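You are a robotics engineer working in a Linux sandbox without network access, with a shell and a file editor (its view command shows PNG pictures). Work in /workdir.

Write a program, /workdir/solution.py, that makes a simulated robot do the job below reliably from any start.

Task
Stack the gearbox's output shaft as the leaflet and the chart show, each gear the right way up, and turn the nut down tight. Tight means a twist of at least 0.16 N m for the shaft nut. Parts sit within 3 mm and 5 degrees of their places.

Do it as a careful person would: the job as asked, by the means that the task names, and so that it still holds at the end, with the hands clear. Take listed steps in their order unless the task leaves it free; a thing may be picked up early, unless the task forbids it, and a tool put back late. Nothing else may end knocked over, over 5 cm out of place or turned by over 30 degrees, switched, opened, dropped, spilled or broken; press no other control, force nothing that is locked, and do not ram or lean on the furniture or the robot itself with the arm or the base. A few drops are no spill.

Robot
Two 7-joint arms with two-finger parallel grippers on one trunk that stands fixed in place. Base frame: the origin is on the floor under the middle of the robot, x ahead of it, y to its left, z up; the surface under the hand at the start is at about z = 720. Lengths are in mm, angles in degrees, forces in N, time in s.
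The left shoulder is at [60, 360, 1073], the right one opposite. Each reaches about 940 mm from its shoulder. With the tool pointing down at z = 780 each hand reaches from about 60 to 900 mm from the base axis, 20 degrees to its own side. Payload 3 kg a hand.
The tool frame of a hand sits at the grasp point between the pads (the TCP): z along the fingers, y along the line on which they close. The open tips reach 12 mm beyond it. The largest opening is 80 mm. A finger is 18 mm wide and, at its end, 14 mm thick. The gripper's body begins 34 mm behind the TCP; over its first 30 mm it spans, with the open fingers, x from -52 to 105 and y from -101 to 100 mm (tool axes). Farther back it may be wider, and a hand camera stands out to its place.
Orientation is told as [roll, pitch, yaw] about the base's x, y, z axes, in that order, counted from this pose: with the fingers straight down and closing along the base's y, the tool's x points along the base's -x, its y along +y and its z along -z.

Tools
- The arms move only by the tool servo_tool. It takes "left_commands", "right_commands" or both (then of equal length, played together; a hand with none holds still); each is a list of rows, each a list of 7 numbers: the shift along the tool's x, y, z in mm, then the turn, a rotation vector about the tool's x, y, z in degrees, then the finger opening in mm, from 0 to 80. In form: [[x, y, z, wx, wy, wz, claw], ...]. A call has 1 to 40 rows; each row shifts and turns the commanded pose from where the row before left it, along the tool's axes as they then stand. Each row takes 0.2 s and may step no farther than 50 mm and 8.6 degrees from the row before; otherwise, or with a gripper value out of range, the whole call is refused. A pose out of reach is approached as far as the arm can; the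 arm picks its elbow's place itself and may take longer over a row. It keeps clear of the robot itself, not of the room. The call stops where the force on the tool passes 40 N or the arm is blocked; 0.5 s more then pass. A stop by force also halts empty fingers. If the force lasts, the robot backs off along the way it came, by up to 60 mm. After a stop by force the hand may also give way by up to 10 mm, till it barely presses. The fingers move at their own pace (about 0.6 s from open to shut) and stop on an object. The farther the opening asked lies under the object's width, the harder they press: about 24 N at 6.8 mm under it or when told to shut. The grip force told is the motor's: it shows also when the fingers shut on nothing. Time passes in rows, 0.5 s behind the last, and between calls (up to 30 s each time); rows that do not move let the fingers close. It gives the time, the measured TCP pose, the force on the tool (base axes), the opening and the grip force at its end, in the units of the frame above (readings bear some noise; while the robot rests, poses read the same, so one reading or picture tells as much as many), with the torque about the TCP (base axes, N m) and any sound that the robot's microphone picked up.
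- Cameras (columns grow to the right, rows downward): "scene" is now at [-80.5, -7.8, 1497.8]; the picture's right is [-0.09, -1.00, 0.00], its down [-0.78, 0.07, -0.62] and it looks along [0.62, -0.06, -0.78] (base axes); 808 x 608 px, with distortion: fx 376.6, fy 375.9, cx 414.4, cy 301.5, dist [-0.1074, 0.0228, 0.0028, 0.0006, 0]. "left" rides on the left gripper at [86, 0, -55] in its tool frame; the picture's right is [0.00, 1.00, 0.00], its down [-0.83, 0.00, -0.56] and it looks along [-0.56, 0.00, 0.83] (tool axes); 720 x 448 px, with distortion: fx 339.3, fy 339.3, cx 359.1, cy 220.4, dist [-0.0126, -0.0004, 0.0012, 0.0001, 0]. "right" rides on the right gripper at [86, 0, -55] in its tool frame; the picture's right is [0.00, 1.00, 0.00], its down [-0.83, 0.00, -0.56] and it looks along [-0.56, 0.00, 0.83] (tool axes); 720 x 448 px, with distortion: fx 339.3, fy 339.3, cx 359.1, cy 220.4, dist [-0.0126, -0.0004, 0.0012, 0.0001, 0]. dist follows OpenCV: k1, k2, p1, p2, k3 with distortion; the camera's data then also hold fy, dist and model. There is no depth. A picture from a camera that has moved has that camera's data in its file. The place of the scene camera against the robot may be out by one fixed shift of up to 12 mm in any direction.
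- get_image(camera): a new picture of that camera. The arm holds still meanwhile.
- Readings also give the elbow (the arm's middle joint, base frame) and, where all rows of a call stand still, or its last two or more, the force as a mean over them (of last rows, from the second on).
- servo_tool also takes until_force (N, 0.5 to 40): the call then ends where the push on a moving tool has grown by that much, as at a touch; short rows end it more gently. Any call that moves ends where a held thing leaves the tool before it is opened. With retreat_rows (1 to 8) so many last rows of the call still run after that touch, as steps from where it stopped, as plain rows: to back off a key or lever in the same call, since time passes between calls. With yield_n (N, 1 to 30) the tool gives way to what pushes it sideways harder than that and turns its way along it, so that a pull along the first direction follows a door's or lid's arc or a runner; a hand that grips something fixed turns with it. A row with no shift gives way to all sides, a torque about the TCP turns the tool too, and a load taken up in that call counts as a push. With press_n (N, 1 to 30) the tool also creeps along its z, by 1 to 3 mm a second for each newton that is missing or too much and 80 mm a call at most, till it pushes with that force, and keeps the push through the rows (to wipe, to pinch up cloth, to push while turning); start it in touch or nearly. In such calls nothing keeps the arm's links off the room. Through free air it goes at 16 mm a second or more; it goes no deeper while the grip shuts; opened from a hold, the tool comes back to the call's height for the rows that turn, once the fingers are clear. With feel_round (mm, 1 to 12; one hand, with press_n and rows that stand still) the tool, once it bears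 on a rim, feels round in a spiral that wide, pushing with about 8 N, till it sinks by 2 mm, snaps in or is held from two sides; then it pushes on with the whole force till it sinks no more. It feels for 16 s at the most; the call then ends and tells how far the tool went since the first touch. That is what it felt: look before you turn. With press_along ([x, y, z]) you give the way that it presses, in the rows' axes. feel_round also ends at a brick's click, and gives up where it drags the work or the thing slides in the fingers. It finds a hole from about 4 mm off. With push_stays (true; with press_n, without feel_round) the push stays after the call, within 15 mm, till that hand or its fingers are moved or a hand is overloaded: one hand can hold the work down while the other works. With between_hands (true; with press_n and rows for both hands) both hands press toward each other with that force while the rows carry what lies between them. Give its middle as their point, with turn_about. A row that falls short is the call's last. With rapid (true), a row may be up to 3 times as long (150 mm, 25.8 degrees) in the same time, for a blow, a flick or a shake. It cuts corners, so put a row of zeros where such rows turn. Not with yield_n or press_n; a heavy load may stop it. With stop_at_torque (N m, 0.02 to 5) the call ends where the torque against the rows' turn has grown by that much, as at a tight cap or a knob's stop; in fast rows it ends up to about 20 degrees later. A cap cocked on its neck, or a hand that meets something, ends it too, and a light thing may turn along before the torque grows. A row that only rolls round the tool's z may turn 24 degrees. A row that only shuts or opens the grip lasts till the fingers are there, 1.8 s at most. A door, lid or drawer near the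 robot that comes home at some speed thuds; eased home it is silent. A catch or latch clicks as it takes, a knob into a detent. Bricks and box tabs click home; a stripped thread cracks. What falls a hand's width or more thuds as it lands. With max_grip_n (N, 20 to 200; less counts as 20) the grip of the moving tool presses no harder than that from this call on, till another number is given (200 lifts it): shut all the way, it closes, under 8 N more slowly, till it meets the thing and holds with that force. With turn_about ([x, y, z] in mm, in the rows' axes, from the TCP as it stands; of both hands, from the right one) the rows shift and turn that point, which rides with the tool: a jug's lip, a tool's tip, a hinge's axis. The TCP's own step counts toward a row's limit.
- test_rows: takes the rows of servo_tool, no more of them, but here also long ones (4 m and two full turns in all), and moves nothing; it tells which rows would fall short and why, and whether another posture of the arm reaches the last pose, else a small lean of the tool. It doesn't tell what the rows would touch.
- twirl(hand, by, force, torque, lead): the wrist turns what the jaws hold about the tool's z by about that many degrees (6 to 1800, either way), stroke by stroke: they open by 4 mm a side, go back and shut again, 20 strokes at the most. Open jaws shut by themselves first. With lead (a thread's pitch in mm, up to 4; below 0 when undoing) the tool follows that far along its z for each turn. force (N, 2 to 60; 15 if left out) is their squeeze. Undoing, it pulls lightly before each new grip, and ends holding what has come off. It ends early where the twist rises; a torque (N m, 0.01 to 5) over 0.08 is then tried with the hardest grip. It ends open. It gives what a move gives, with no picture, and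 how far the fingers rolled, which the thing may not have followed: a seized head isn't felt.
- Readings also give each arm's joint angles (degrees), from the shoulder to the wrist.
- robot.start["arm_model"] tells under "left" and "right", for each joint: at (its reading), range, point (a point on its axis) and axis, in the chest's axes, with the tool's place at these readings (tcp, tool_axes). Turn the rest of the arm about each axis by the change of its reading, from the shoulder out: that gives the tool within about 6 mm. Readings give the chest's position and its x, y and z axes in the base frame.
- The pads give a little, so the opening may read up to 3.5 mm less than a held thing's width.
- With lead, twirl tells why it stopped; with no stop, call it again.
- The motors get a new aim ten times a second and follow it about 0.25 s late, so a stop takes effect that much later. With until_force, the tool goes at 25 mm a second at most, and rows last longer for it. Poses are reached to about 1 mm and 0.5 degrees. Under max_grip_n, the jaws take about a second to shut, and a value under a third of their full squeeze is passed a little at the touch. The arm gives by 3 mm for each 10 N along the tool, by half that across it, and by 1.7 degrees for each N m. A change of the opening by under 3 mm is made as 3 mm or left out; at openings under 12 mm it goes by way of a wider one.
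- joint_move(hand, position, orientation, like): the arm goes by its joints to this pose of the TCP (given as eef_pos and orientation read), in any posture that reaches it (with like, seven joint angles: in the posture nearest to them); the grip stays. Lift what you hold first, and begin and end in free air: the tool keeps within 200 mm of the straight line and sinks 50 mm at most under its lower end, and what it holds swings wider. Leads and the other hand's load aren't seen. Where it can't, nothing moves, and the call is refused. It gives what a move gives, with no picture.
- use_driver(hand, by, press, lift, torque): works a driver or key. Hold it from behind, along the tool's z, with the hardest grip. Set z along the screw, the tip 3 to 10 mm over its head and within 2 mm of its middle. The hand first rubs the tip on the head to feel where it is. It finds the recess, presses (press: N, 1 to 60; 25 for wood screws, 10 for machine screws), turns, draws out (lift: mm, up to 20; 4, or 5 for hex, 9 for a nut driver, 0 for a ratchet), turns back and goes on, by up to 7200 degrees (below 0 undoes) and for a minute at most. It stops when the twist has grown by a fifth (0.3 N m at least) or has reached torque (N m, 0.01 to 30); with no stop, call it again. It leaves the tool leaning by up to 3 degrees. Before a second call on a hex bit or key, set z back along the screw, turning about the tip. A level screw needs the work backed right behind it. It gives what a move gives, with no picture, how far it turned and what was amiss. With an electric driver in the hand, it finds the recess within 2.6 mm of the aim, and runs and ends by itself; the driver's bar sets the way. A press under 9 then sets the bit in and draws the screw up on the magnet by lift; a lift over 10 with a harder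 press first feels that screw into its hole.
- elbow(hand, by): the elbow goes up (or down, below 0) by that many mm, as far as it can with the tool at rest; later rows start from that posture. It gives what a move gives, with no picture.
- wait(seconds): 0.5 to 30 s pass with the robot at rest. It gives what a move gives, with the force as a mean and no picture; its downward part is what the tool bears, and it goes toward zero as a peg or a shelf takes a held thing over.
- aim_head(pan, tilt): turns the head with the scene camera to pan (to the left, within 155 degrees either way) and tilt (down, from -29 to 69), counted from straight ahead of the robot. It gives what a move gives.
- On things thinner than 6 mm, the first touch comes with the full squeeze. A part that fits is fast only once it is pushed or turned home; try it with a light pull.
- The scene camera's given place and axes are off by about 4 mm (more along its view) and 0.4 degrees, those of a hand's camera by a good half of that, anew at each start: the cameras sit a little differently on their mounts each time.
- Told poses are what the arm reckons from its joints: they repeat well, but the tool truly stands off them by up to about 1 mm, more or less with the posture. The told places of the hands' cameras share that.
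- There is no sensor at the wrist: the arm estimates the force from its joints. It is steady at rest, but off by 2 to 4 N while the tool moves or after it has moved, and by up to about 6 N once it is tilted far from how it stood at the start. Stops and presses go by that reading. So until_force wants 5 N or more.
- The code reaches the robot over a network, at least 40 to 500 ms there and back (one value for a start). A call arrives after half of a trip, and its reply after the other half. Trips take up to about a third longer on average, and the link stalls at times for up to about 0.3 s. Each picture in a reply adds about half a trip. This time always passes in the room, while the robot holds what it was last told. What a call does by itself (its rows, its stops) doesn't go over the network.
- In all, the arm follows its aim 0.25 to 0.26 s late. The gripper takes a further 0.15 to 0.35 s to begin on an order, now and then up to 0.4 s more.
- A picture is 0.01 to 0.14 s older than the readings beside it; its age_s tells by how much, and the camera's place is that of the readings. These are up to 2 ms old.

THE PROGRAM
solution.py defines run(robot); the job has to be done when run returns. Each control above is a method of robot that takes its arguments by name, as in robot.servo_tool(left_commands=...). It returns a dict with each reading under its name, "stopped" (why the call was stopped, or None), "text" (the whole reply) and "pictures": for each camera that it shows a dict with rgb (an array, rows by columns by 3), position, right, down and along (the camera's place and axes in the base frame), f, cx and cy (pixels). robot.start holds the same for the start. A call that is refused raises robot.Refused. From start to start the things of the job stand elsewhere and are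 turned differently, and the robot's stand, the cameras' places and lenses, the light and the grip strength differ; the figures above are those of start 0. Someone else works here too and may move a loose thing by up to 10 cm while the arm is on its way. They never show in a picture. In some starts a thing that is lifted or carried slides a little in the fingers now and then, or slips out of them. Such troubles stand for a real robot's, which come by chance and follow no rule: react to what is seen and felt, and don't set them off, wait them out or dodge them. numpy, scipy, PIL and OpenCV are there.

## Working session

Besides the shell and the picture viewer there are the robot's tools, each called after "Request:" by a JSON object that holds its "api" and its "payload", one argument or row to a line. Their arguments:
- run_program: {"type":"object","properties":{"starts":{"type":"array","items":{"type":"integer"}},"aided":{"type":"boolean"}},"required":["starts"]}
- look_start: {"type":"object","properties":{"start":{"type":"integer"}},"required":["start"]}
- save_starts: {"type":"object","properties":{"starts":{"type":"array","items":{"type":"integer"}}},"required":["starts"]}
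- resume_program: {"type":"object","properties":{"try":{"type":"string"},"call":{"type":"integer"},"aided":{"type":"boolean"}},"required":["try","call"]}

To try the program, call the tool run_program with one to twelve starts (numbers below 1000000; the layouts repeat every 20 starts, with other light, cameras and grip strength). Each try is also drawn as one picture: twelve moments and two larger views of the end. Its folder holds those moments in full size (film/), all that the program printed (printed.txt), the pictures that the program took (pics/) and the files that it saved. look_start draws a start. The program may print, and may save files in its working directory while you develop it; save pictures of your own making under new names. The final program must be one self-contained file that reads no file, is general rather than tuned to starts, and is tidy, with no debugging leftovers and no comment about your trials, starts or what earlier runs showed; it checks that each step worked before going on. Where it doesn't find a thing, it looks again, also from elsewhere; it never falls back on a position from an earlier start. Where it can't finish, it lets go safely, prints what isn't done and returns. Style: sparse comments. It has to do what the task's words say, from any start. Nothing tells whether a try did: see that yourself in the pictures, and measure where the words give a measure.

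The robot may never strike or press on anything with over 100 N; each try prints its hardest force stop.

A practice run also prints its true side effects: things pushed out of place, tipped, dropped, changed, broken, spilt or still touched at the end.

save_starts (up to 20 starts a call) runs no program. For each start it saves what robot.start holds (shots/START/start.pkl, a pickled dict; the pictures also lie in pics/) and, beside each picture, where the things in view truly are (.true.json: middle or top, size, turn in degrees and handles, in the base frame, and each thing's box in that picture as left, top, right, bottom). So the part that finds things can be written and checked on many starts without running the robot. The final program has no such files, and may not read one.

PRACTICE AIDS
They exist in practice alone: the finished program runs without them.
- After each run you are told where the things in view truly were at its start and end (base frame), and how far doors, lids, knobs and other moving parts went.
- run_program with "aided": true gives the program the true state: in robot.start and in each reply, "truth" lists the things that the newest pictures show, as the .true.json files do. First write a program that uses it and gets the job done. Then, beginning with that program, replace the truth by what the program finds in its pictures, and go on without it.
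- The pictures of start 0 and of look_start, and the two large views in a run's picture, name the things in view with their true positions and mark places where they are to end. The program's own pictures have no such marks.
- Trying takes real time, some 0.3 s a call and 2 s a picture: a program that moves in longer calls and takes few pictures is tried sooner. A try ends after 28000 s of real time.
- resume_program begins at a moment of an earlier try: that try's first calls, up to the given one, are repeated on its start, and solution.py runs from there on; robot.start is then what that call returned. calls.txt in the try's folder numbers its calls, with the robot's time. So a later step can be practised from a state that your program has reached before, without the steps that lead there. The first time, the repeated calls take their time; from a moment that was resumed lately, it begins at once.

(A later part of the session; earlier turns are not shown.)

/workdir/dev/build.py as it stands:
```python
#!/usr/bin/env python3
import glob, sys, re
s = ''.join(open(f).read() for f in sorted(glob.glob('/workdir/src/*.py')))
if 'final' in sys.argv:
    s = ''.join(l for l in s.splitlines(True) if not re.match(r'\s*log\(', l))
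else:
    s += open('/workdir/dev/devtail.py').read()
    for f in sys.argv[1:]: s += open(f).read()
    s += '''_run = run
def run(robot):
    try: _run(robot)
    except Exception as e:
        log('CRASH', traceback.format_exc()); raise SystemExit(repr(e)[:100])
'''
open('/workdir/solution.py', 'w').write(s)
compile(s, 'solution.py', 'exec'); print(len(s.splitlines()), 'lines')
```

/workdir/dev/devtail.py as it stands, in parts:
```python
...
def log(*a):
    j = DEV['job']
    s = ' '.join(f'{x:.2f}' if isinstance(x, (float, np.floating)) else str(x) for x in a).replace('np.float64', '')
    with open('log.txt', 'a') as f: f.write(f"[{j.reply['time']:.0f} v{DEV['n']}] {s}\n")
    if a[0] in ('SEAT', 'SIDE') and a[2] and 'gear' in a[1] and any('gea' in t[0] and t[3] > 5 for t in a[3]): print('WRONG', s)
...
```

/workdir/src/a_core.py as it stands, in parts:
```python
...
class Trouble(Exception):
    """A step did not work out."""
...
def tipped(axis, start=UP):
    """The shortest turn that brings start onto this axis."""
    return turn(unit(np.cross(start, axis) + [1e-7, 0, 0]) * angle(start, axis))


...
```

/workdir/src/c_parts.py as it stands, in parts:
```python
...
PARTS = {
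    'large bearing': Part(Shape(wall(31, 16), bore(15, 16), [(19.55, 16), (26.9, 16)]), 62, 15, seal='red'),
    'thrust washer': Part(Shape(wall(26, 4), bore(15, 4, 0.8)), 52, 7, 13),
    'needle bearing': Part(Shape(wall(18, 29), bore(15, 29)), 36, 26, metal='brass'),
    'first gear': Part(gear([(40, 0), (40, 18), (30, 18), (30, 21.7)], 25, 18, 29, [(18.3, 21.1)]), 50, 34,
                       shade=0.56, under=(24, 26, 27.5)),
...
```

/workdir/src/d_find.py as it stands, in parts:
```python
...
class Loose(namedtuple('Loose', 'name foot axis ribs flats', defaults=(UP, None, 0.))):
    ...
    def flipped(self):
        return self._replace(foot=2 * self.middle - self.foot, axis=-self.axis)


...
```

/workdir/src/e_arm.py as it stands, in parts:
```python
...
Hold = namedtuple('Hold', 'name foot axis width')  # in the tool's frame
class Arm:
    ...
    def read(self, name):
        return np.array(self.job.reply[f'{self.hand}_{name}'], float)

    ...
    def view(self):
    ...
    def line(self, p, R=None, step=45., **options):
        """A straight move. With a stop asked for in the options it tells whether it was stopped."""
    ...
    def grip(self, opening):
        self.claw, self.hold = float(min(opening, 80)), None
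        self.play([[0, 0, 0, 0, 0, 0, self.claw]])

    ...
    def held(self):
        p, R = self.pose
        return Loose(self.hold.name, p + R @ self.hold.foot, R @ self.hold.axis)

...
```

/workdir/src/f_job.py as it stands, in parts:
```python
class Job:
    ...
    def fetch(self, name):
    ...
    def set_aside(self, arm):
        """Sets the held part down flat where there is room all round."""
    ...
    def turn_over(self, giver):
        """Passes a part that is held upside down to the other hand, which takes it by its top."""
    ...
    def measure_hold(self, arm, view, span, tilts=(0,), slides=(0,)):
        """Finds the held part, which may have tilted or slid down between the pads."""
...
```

```bash
cd /workdir && cat dev/drop.py dev/drop2.py
```

```text
# ---- drop harness: no stacking; each kind is dropped once and recovered
_rise = Arm.rise
def inject(self):
    j, rng = self.job, DEV['rng']
    DEV['drop'] = False
    name = self.hold.name
    p, R = self.aim
    tilt = rng.uniform(0, DEV['tilt'])
    z = rng.uniform(max(p[2] + 30, TABLE + 70 + 2.2 * tilt), CARRY)
    f = rng.uniform(0, 0.6) if rng.random() < 0.4 else 0
    if f: z = CARRY
    a = rng.uniform(0, 6.3)
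    if name in DEV.get('edge', ()):
        _rise(self, CARRY)
        spot = np.array([j.centre[0] + 20, j.centre[1] + SIDE[self.hand] * 380, CARRY])
        self.swing(spot, DOWN, self.kin.upright(spot))
        self.line(spot, turn([-75 * SIDE[self.hand], 0, 0]) @ attitude(90 * SIDE[self.hand]), until_force=30)
        self.line(at(spot, TABLE + 150), step=15, until_force=20)
        self.play([[0, 0, 0, 0, 0, 0, 60]]); self.play([[0, 0, 0, 0, 0, 0, 0]])
        log('DROP', name, 'edge')
        raise Trouble('injected')
    try:
        _rise(self, z)
        self.line(at(p[:2] + f * (j.centre - p[:2]), z), R @ turn(tilt * np.array([0.5 * np.cos(a), np.sin(a), 0])))
    except Trouble as t:
        log('inject trouble', t)
    d = self.aim[1].T @ (unit(at(j.centre - p[:2], 0)) * rng.uniform(10, 30) if f else 15 * UP)
    w = float(self.read('opening'))
    self.play([[*d.tolist(), 0, 0, 0, min(80, w + 8)]] * 4)
    self.aim = self.pose
    self.play([[0, 0, 0, 0, 0, 0, 0]])
    log('DROP', name, round(z - TABLE), round(tilt), round(f, 2))
    raise Trouble('injected')
def _r(self, z, **o):
    if z == CARRY and self.hold and DEV.get('drop'): inject(self)
    return _rise(self, z, **o)
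Arm.rise = _r
_stock = Job.take_stock
_ov = Job.overlook
def _o(self, *a):
    v = _ov(self, *a)
    for t in DEV['truth'] or []: DEV.setdefault('all', {})[(t['name'], *t['centre'])] = t
    return v
def _s(self, views):
    _stock(self, views)
    odd = [(TN.get(t['name'], t['name']), t['centre'], t['tilt']) for t in DEV.pop('all', {}).values() if TN.get(t['name'], t['name']) in PARTS and gap(t['centre'], self.centre) > 10
           and (3 < t['tilt'] < (181 if 'gear' in t['name'] else 177) or not any(gap(t['centre'], l.middle) < 6 and l.name == TN.get(t['name'], t['name']) for l in self.loose))]
    log('ODD', odd)
Job.overlook, Job.take_stock = _o, _s
_next = Job.next_part
def _n(self, name, seat):
    if 'rng' not in DEV:
        DEV['rng'] = np.random.default_rng(int(self.robot.start['pictures']['scene']['rgb'].sum())); DEV['tilt'] = 15; DEV['edge'] = ['nut', 'needle bearing']
    if not self.setbacks: DEV['drop'] = name in DEV['edge'] or DEV['rng'].random() < 0.6
    return _next(self, name, seat)
Job.next_part = _n
```

```bash
cd /workdir && ls dev; grep -l turn_over dev/*.py; grep -h -c "meet" runs/0{17,19,20}*/log.txt | tr '\n' ' '; sed -n '/drop harness/,$p' runs/017_start29/solution.py | head -90
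```

```text
ba.py
build.py
cam.py
cheat.py
d2.py
devtail.py
dims.py
dog.py
dog2.py
drop.py
drop1.py
drop2.py
dv.py
e1.py
e2.py
e3.py
e4.py
e5.py
e6.py
e7.py
ed.py
final_034.py
hm.py
ins.py
kin0.py
lg
lib0.py
lib1.py
lo.py
lo2.py
m.py
mont.py
nut.py
pa.py
pl.py
pl2.py
pl3.py
pt.py
q1.py
q2.py
q3.py
q4.py
q5.py
q6.py
q7.py
q8.py
q9.py
s1.py
sh1.py
shafts.npy
shafts2.npy
smoke.py
sol_021.py
ss.py
sv.py
t1.py
t2.py
topng.py
up.py
v1.py
v2.py
v3.py
v4.py
v5.py
vt.py
x1.py
x2.py
x3.py
x4.py
x5.py
x6.py
x7.py
dev/final_034.py
dev/sol_021.py
0 0 6 0 0 2 2 2 0 3 2 2 # ---- drop harness: no stacking; each kind is dropped once and recovered
_rise = Arm.rise
def inject(self):
    j, rng = self.job, DEV['rng']
    DEV['drop'] = False
    name = self.hold.name
    p, R = self.aim
    tilt = rng.uniform(0, DEV['tilt'])
    z = rng.uniform(max(p[2] + 30, TABLE + 70 + 2.2 * tilt), CARRY)
    f = rng.uniform(0, 0.6) if rng.random() < 0.4 else 0
    if f: z = CARRY
    a = rng.uniform(0, 6.3)
    try:
        _rise(self, z)
        self.line(at(p[:2] + f * (j.centre - p[:2]), z), R @ turn(tilt * np.array([0.5 * np.cos(a), np.sin(a), 0])))
    except Trouble as t:
        log('inject trouble', t)
    d = self.aim[1].T @ (unit(at(j.centre - p[:2], 0)) * rng.uniform(10, 30) if f else 15 * UP)
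    w = float(self.read('opening'))
    self.play([[*d.tolist(), 0, 0, 0, min(80, w + 8)]] * 4)
    self.aim = self.pose
    self.play([[0, 0, 0, 0, 0, 0, 0]])
    log('DROP', name, round(z - TABLE), round(tilt), round(f, 2))
    raise Trouble('injected')
def _r(self, z, **o):
    if z == CARRY and self.hold and DEV.get('drop'): inject(self)
    return _rise(self, z, **o)
Arm.rise = _r
_stock = Job.take_stock
_ov = Job.overlook
def _o(self, *a):
    v = _ov(self, *a)
    for t in DEV['truth'] or []: DEV.setdefault('all', {})[(t['name'], *t['centre'])] = t
    return v
def _s(self, views):
    _stock(self, views)
    odd = [(TN.get(t['name'], t['name']), t['centre'], t['tilt']) for t in DEV.pop('all', {}).values() if TN.get(t['name'], t['name']) in PARTS and gap(t['centre'], self.centre) > 10
           and (t['tilt'] > 3 or not any(gap(t['centre'], l.middle) < 6 and l.name == TN.get(t['name'], t['name']) for l in self.loose))]
    log('ODD', odd)
Job.overlook, Job.take_stock = _o, _s
def run(robot):
    job = Job(robot)
    DEV['rng'] = rng = np.random.default_rng(int(robot.start['pictures']['scene']['rgb'].sum()))
    DEV['tilt'] = 45
    job.persist(job.prepare)
    def step(name):
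        if job.setbacks > 4: return log('GIVEUP', name)
        if job.setbacks or job.missing(name): job.search(name)
        arm = job.bring(name)
        arm.swing(at(arm.shaft, CARRY), DOWN, arm.posture)
        job.measure_hold(arm, [5, 2, 6, 2, 6], (0, -11, 11, -22, 22))
        log('GOT', name, job.setbacks, [(t['name'], t['tilt']) for t in DEV['truth'] if t['centre'][2] > 940])
        job.set_aside(arm)
    for name in rng.permutation(list(PARTS)):
        DEV['drop'], job.misses = True, []
        job.persist(step, str(name))
```

```bash
cd /workdir && cat > dev/flip.py <<'E'


# ---- flip harness: lays each gear and the nut upside down before it is due
_take_over = Job.take_over
def reverse(self, giver, taker):
    part = giver.held().part; width, grip, offset = part.under
    def pose(back):
        t, R = giver.held().flipped(), taker.aim[1]; R = tipped(-t.axis, R[:, 2]) @ R
        return t.foot + (grip + back) * t.axis + offset * R[:, 1], R
    taker.claw = min(80, width + 12)
    taker.line(*pose(38), step=25)
    self.measure_hold(giver, taker.view(), [6, 6, 6, 6, 6], (0, -11, 11), (-6, 0, 6, 12))
    taker.line(*pose(18), step=10); taker.line(*pose(0), step=2, until_force=7)
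    t = giver.held(); p, R = taker.pose; taker.grip(0)
    taker.hold = Hold(t.name, R.T @ (t.foot - p), R.T @ t.axis, width); log('reverse', taker.read('opening'))
    giver.grip(giver.hold.width + 10)
_next = Job.next_part
def _n(self, name, seat):
    if not self.setbacks and PARTS[name].under:
        arm = self.fetch(name)
        Job.take_over = reverse
        try: arm = self.turn_over(arm)
        finally: Job.take_over = _take_over
        self.set_aside(arm); self.loose.pop()
        raise Trouble('flipped')
    return _next(self, name, seat)
Job.next_part = _n
E
python3 dev/build.py dev/flip.py
```

```text
1612 lines
```

Request:
{"api": "run_program", "payload": {
  "starts": [82,84,87,95],
  "aided": true
}}

```text
start 82: the program ran to its end; ended at 1856 s after 827 calls; force stops 0; side effects: none; picture: runs/036_start82/film.png
truly, at the start (base frame, mm): large ball bearing middle [464.0, 348.0, 728.0], turned -120.0 degrees; thrust washer middle [716.0, -168.0, 735.0], turned -91.0 degrees; needle bearing middle [683.0, 112.0, 734.0], turned -43.0 degrees; first gear middle [564.0, -311.0, 734.0], turned 161.0 degrees; brass synchro ring middle [711.0, 254.0, 737.0], turned -83.0 degrees; synchro hub middle [456.0, -48.0, 728.0], turned -21.0 degrees; shift sleeve middle [689.0, -395.0, 730.0], turned 90.0 degrees; brass synchro ring middle [699.0, 348.0, 737.0], turned -83.0 degrees; needle bearing middle [486.0, 259.0, 734.0], turned 18.0 degrees; second gear middle [581.0, 242.0, 734.0], turned -1.0 degrees; thrust washer middle [687.0, 438.0, 735.0], turned -83.0 degrees; third gear middle [465.0, 106.0, 731.0], turned -153.0 degrees; spacer ring middle [464.0, -192.0, 726.0], turned -96.0 degrees; fourth gear middle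 [580.0, -113.0, 730.0], turned -135.0 degrees; small ball bearing middle [436.0, -285.0, 727.0], turned -63.0 degrees; nut washer middle [718.0, -83.0, 734.0], turned -91.0 degrees
truly, at the end (base frame, mm): large ball bearing middle [595.0, 50.0, 756.0], turned -119.0 degrees; first gear middle [595.0, 51.0, 782.0], turned -106.0 degrees; shift sleeve middle [595.0, 50.0, 804.0], turned 91.0 degrees; second gear middle [594.0, 50.0, 827.0], turned -137.0 degrees; third gear middle [595.0, 50.0, 856.0], turned 147.0 degrees; fourth gear middle [595.0, 50.0, 889.0], turned 135.0 degrees; small ball bearing middle [595.0, 50.0, 906.0], turned -63.0 degrees; nut washer middle [595.0, 50.0, 914.0], turned 180.0 degrees; shaft nut middle [595.0, 50.0, 924.0], turned -120.0 degrees
Setback after 3 parts: flipped.
Setback after 3 parts: the first gear hangs askew in the fingers.
Setback after 9 parts: flipped.
Setback after 11 parts: flipped.
Setback after 13 parts: flipped.
Setback after 16 parts: flipped.

start 84: the program ran to its end; ended at 1662 s after 880 calls; force stops 0; side effects: none; picture: runs/036_start84/film.png
truly, at the start (base frame, mm): large ball bearing middle [503.0, 458.0, 728.0], turned -110.0 degrees; thrust washer middle [733.0, -279.0, 735.0], turned -93.0 degrees; needle bearing middle [468.0, -33.0, 734.0], turned -136.0 degrees; first gear middle [600.0, -260.0, 734.0], turned -103.0 degrees; brass synchro ring middle [615.0, 254.0, 737.0], turned -100.0 degrees; synchro hub middle [701.0, 3.0, 728.0], turned 0.0 degrees; shift sleeve middle [667.0, -410.0, 730.0], turned -150.0 degrees; brass synchro ring middle [632.0, 348.0, 737.0], turned -100.0 degrees; needle bearing middle [450.0, 65.0, 734.0], turned 135.0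 degrees; second gear middle [475.0, 254.0, 734.0], turned 94.0 degrees; thrust washer middle [648.0, 436.0, 735.0], turned -100.0 degrees; third gear middle [565.0, 136.0, 731.0], turned 167.0 degrees; spacer ring middle [526.0, -448.0, 726.0], turned 64.0 degrees; fourth gear middle [551.0, -98.0, 730.0], turned -10.0 degrees; small ball bearing middle [480.0, -185.0, 727.0], turned 172.0 degrees; nut washer middle [737.0, -194.0, 734.0], turned -93.0 degrees
truly, at the end (base frame, mm): large ball bearing middle [595.0, 0.0, 756.0], turned -114.0 degrees; first gear middle [595.0, -1.0, 782.0], turned 7.0 degrees; shift sleeve middle [595.0, 0.0, 804.0], turned -150.0 degrees; second gear middle [595.0, 0.0, 827.0], turned 25.0 degrees; third gear middle [595.0, 0.0, 856.0], turned 114.0 degrees; fourth gear middle [595.0, 0.0, 889.0], turned 171.0 degrees; small ball bearing middle [595.0, 0.0, 906.0], turned 170.0 degrees; shaft nut middle [595.0, 0.0, 922.0], turned 122.0 degrees; ribbed board middle [632.0, 346.0, 726.0], turned -100.0 degrees
Setback after 3 parts: flipped.
Setback after 3 parts: the first gear hangs askew in the fingers.
Setback after 5 parts: stopped in row 3 (left hand): the held thing left the tool.
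Setback after 9 parts: flipped.
Setback after 11 parts: flipped.
Setback after 13 parts: flipped.
Setback after 16 parts: flipped.

start 87: the program ran to its end; ended at 1846 s after 859 calls; force stops 0; side effects: none; picture: runs/036_start87/film.png
truly, at the start (base frame, mm): large ball bearing middle [702.0, 523.0, 728.0], turned 168.0 degrees; thrust washer middle [759.0, -258.0, 735.0], turned -89.0 degrees; needle bearing middle [513.0, -168.0, 734.0], turned 63.0 degrees; first gear middle [622.0, -273.0, 734.0], turned -112.0 degrees; brass synchro ring middle [819.0, 189.0, 737.0], turned -78.0 degrees; synchro hub middle [678.0, 305.0, 728.0], turned 50.0 degrees; shift sleeve middle [558.0, -490.0, 730.0], turned 1.0 degrees; brass synchro ring middle [799.0, 282.0, 737.0], turned -78.0 degrees; needle bearing middle [604.0, 407.0, 734.0], turned -74.0 degrees; second gear middle [554.0, 296.0, 734.0], turned 37.0 degrees; thrust washer middle [780.0, 370.0, 735.0], turned -78.0 degrees; third gear middle [551.0, 145.0, 731.0], turned 162.0 degrees; spacer ring middle [665.0, -168.0, 726.0], turned 118.0 degrees; fourth gear middle [651.0, -90.0, 730.0], turned -21.0 degrees; small ball bearing middle [816.0, -408.0, 727.0], turned -44.0 degrees; nut washer middle [758.0, -173.0, 734.0], turned -89.0 degrees
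truly, at the end (base frame, mm): large ball bearing middle [645.0, 50.0, 756.0], turned -83.0 degrees; first gear middle [645.0, 50.0, 782.0], turned -167.0 degrees; shift sleeve middle [645.0, 50.0, 804.0], turned -8.0 degrees; second gear middle [644.0, 50.0, 827.0], turned -69.0 degrees; third gear middle [645.0, 50.0, 856.0], turned 5.0 degrees; fourth gear middle [645.0, 50.0, 889.0], turned -134.0 degrees; small ball bearing middle [645.0, 50.0, 906.0], turned -45.0 degrees; nut washer middle [645.0, 50.0, 914.0], turned 179.0 degrees; shaft nut middle [645.0, 50.0, 922.0], turned 78.0 degrees
Setback after 0 parts: stopped in row 3 (left hand): the held thing left the tool.
Setback after 3 parts: flipped.
Setback after 8 parts: the needle bearing is not where it was.
Setback after 9 parts: flipped.
Setback after 11 parts: stopped (right hand): the held thing left the tool.
Setback after 11 parts: stopped (right hand): the held thing left the tool.
Setback after 13 parts: flipped.
Setback after 16 parts: stopped in row 1 (right hand): the held thing left the tool.

start 95: the program ran to its end; ended at 1496 s after 799 calls; force stops 0; side effects: none; picture: runs/036_start95/film.png
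truly, at the start (base frame, mm): large ball bearing middle [493.0, 419.0, 728.0], turned 141.0 degrees; thrust washer middle [592.0, -314.0, 735.0], turned -96.0 degrees; needle bearing middle [309.0, -108.0, 734.0], turned -39.0 degrees; first gear middle [494.0, -345.0, 734.0], turned -88.0 degrees; brass synchro ring middle [644.0, 112.0, 737.0], turned -89.0 degrees; synchro hub middle [361.0, 25.0, 728.0], turned 130.0 degrees; shift sleeve middle [518.0, -450.0, 730.0], turned -9.0 degrees; brass synchro ring middle [642.0, 207.0, 737.0], turned -89.0 degrees; needle bearing middle [359.0, 239.0, 734.0], turned 10.0 degrees; second gear middle [440.0, 243.0, 734.0], turned 91.0 degrees; thrust washer middle [641.0, 297.0, 735.0], turned -89.0 degrees; third gear middle [475.0, 103.0, 731.0], turned 60.0 degrees; spacer ring middle [392.0, -84.0, 726.0], turned -146.0 degrees; fourth gear middle [462.0, -238.0, 730.0], turned -142.0 degrees; small ball bearing middle [337.0, -475.0, 727.0], turned 45.0 degrees; nut washer middle [600.0, -229.0, 734.0], turned -96.0 degrees
truly, at the end (base frame, mm): large ball bearing middle [495.0, -50.0, 756.0], turned 143.0 degrees; first gear middle [495.0, -50.0, 782.0], turned 163.0 degrees; shift sleeve middle [495.0, -51.0, 804.0], turned -8.0 degrees; second gear middle [494.0, -50.0, 827.0], turned 1.0 degrees; third gear middle [495.0, -50.0, 856.0], turned -12.0 degrees; fourth gear middle [495.0, -50.0, 889.0], turned 113.0 degrees; small ball bearing middle [495.0, -50.0, 906.0], turned 44.0 degrees; nut washer middle [495.0, -50.0, 914.0], turned 178.0 degrees; shaft nut middle [495.0, -50.0, 922.0], turned 0.0 degrees; ribbed board middle [596.0, -274.0, 726.0], turned -96.0 degrees
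Setback after 2 parts: the needle bearing is not where it was.
Setback after 3 parts: flipped.
Setback after 9 parts: flipped.
Setback after 11 parts: flipped.
Setback after 13 parts: flipped.
Setback after 16 parts: flipped.
```

```bash
cd /workdir; for s in 82 84 87 95; do echo == $s; W=150 dev/lg 036 $s "SEAT (.*gear|nut washer)|SIDE .*gear|UNWIND"; done
```

```text
== 82
[589 v64] SEAT first gear True [(needle bea, [1.0, -0.0], 20.5, 0), (first gear, [1.0, 1.0], 19.5, 0)]
[629 v69] SEAT brass ring True [(brass sync, [1.0, 1.0], 41.5, 0), (first gear, [1.0, 1.0], 19.5, 0)]
[924 v101] UNWIND [604.43 -360.12 1061.32] [33. -2. 4. 133. 0. 49. -188.]
[983 v106] SEAT second gear True [(needle bea, [1.0, -0.0], 64.5, 0), (second gea, [-0.0, -0.0], 64.5, 0)]
[1197 v126] SEAT third gear True [(third gear, [1.0, -0.0], 97.5, 0), (thrust was, [1.0, -0.0], 94.0, 0)]
[1233 v130] SEAT spacer True [(spacer rin, [1.0, -0.0], 119.0, 0), (third gear, [1.0, -0.0], 97.5, 0)]
[1404 v146] SEAT fourth gear True [(fourth gea, [1.0, -0.0], 131.0, 0), (spacer rin, [1.0, -0.0], 119.0, 0)]
[1495 v154] SEAT nut washer True [(nut washer, [1.0, -0.0], 164.5, 0), (small ball, [1.0, -0.0], 151.0, 0)]
== 84
[422 v60] SEAT first gear True [(needle bea, [-1.0, 1.0], 20.5, 0), (first gear, [-1.0, -0.0], 19.5, 0)]
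[838 v114] SEAT second gear False [(second gea, [0.0, 1.0], 81.5, 4), (needle bea, [-1.0, 1.0], 64.5, 0)]
[848 v115] SIDE second gear False [(second gea, [0.0, 1.0], 81.5, 4), (needle bea, [-1.0, 1.0], 64.5, 0)]
[860 v116] SIDE second gear True [(needle bea, [-1.0, 1.0], 64.5, 0), (second gea, [-1.0, 1.0], 64.5, 0)]
[1049 v136] SEAT third gear True [(third gear, [-1.0, 1.0], 97.5, 0), (thrust was, [-1.0, 1.0], 94.0, 0)]
[1077 v140] SEAT spacer True [(spacer rin, [-1.0, 1.0], 119.0, 0), (third gear, [-1.0, 1.0], 97.5, 0)]
[1224 v156] SEAT fourth gear True [(fourth gea, [-1.0, 1.0], 131.0, 0), (spacer rin, [-1.0, 1.0], 119.0, 0)]
[1298 v164] SEAT nut washer True [(nut washer, [-1.0, 1.0], 164.5, 0), (small ball, [-1.0, 1.0], 151.0, 0)]
== 87
[509 v61] SEAT first gear True [(needle bea, [0.0, 1.0], 19.5, 0), (first gear, [0.0, 1.0], 19.5, 0)]
[921 v110] SEAT second gear True [(needle bea, [0.0, 1.0], 64.5, 0), (second gea, [-1.0, 1.0], 64.5, 0)]
[1231 v142] SEAT third gear False [(third gear, [0.0, 1.0], 97.5, 0), (thrust was, [1.0, 1.0], 94.0, 0)]
[1239 v143] SIDE third gear True [(third gear, [0.0, 1.0], 97.5, 0), (thrust was, [1.0, 1.0], 94.0, 0)]
[1252 v144] SIDE third gear True [(third gear, [0.0, 1.0], 97.5, 0), (thrust was, [1.0, 1.0], 94.0, 0)]
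[1288 v148] SEAT spacer True [(spacer rin, [0.0, 1.0], 119.0, 0), (third gear, [0.0, 1.0], 97.5, 0)]
[1452 v164] SEAT fourth gear True [(fourth gea, [0.0, 1.0], 131.0, 0), (spacer rin, [0.0, 1.0], 119.0, 0)]
[1532 v172] SEAT nut washer True [(nut washer, [0.0, 1.0], 164.5, 0), (small ball, [0.0, 1.0], 151.0, 0)]
== 95
[396 v58] SEAT first gear True [(needle bea, [0.0, 0.0], 20.5, 0), (first gear, [0.0, 1.0], 19.5, 0)]
[722 v100] SEAT second gear True [(needle bea, [0.0, 0.0], 64.5, 0), (second gea, [-1.0, 0.0], 64.5, 0)]
[897 v121] SEAT third gear True [(third gear, [0.0, 0.0], 97.5, 0), (thrust was, [0.0, 0.0], 94.0, 0)]
[920 v125] SEAT spacer True [(spacer rin, [0.0, 0.0], 119.0, 0), (third gear, [0.0, 0.0], 97.5, 0)]
[1060 v140] SEAT fourth gear True [(fourth gea, [0.0, 0.0], 131.0, 0), (spacer rin, [0.0, 0.0], 119.0, 0)]
[1135 v148] SEAT nut washer True [(nut washer, [0.0, 1.0], 164.5, 0), (small ball, [0.0, 0.0], 151.0, 0)]
```

```bash
cd /workdir && for s in 82 84; do echo == $s; W=170 dev/lg 036 $s | grep -B9 -A3 "askew"; done; echo; W=170 dev/lg 036 87 | grep -B7 -A1 "TROUBLE stopped.*right hand"
```

```text
== 82
[436 v50] still first gear 0.32
[436 v50] refit [467.89 219.73 738.19] [0.01 -0.01 -1.]
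[440 v50] grip 24.9 38.8 [-0.4 -0.1 -3.1] [-0.54 -26.94 -2.81] [18. 27. 1. 143. -1. 10. -100.]
[444 v50] meet left 1.20 [31. -10. -6. 143. 107. 71. -1.]
[449 v50] meet right 1.28 [23. -18. -26. 150. 83. 86. 92.]
[456 v51] hold [0.4 -3.17 4.73] [-0.18 0.13] [0.5 0.5 0.5 0.43 0.5 0.5 0.5 0.25 0.5 0.5 0.5 0.5]
[461 v52] hold [-0.13 0.43 -0.32] [0.18 -0.43] [0.5]
[468 v52] grip 49.5 39.4 [1.3 -1.9 1.5] [0.17 -0.38 34.99] [32. -12. -12. 142. 101. 73. 93.]
[483 v53] hold [-8.9 0.15 -0.8] [17.81 0.57] [0.23 0.23 0.43 0.43 0.17 0.14 0.42 0.42 0.13 0.13]
[483 v53] TROUBLE the first gear hangs askew in the fingers
[490 v53] aside first gear [11.73 -270.74] -72.23 [1. 18. 0.] [-0. 35. 13. 123. 30. 21. 73.]
[499 v53] stop stopped in row 12 (right hand): the force on the tool changed by as much as [12.85 -270.71 36.] [-1.3 -0.8 5.3]
[535 v59] stock 14 14 [20.3 12.2 10.7 13.2 12.2 12.7 15.3 13.3 9.1 9. 11.4 13.6 11.1 5.3]
== 84
[296 v46] still first gear 0.35
[296 v46] refit [524.74 363.34 738.42] [-0. -0. -1.]
[299 v46] grip 25.2 39.4 [-1.9 -2.2 -0.2] [0. -26.95 -2.87] [1. 29. -0. 136. 1. 14. -106.]
[302 v46] meet left 1.24 [32. -10. -7. 143. 107. 71. -1.]
[307 v46] meet right 1.25 [22. -18. -25. 150. 83. 86. 92.]
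[313 v47] hold [0.22 -5.28 5.11] [0.67 1.48] [0.43 0.43 0.43 0.2 0.43 0.43 0.44 0.27 0.44 0.43 0.43 0.43]
[318 v48] hold [0.68 -0.45 0.65] [-0.12 1.75] [0.43]
[323 v48] grip 49.6 39.0 [-0.9 0.4 1.] [-0.31 -0.47 33.02] [30. -12. -11. 142. 103. 74. 92.]
[335 v49] hold [-10.57 0.4 0.81] [19. -0.4] [0.26 0.19 0.35 0.35 0.15 0.12 0.35 0.35 0.09 0.12]
[335 v49] TROUBLE the first gear hangs askew in the fingers
[341 v49] aside first gear [36.45 -172.42] -72.93 [-0. 19. 0.] [4. 39. 12. 115. 28. 25. 78.]
[349 v49] stop stopped in row 12 (right hand): the force on the tool changed by as much as [36.73 -171.77 36.3] [-3.4 -1.4 0.7]
[378 v55] stock 14 14 [19.6 9.3 13.6 8.3 9.3 7.9 11.7 13.7 13.8 10. 7.4 13. 7.7 3.1]

[972 v117] still third gear 0.26
[976 v117] grip 43.8 41.2 [0. 0.3 0.2] [-0.43 -0.1 26.1] [24. 34. 0. 127. 0. 19. 23.]
[980 v117] meet left 1.26 [30. -10. -5. 143. 107. 71. -1.]
[983 v117] meet right 1.37 [20. -17. -23. 150. 84. 87. 92.]
[989 v118] hold [0.03 -3.91 5.04] [-0.24 -1.48] [0.36 0.36 0.33 0.1 0.36 0.36 0.36 0.12 0.33 0.36 0.36 0.35]
[998 v118] reverse 66.4
[1006 v118] aside third gear [-136.57 -108.69] -73.69 [-0. -0. 0.] [34. 34. -0. 126. -0. 19. 34.]
[1010 v118] TROUBLE stopped (right hand): the held thing left the tool; the commanded pose is now the measured one
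[1044 v124] stock 6 6 [6.2 9.6 10.4 14. 11.3 6.1]
--
[1073 v127] refit [505.2 179.05 734.48] [0.01 0. -1.]
[1077 v127] grip 66.2 41.2 [1.4 0. 1.2] [-0.17 0.41 0.42] [21. 29. 1. 138. -2. 12. -82.]
[1080 v127] meet left 1.26 [30. -10. -5. 143. 107. 71. -1.]
[1085 v127] meet right 1.35 [21. -17. -24. 150. 83. 87. 92.]
[1091 v128] hold [-3.94 -0.61 5.56] [-0.13 -0.63] [0.15 0.38 0.39 0.38 0.39 0.39 0.38 0.12 0.14 0.38 0.39 0.37]
[1095 v129] hold [0.15 -0.44 0.16] [-0.17 -0.4] [0.39]
[1101 v129] grip 43.1 40.8 [1.5 -2.5 -0.1] [-0.02 0.3 26.06] [30. -11. -10. 145. 103. 74. 89.]
[1113 v129] TROUBLE stopped (right hand): the held thing left the tool; the commanded pose is now the measured one
[1143 v135] stock 5 6 [7. 9.8 11.7 14.2 11.6 6.1]
--
[1532 v172] SEAT nut washer True [(nut washer, [0.0, 1.0], 164.5, 0), (small ball, [0.0, 1.0], 151.0, 0)]
[1535 v172] plan nut [-0.73 -439.11] right -0.89 [0. 0. -10.] [-3. 40. -0. 116. -0. 24. 7.]
[1539 v173] pose 81.77 [643.74 -389.57 726.5] [0. 0. 1.] False []
[1539 v173] look [(nut, (7.9)), (nut washer, (0.9))] [-0.43 0.23 0.]
[1543 v174] still nut 0.49
[1546 v174] grip 26.4 41.1 [1.4 -1. -0.1] [0.07 -0.1 16.] [-2. 40. -1. 116. 1. 24. 5.]
[1549 v174] stop stopped in row 1 (right hand): the held thing left the tool; the commanded [-1.64 -438.83 56.7] [2.1 -0.5 -0.2]
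[1549 v174] TROUBLE stopped in row 1 (right hand): the held thing left the tool; the commanded pose is now the measured one
[1582 v180] stock 1 1 [5.9]
```

```bash
cd /workdir && python3 dev/build.py final && awk 'length > 120 {print FILENAME": "FNR": "length}' solution.py; grep -nE "log\(|truth|open\(|pickle|DEV" solution.py | grep -v "np.log"; cp solution.py dev/final_037.py
```

```text
1519 lines
```

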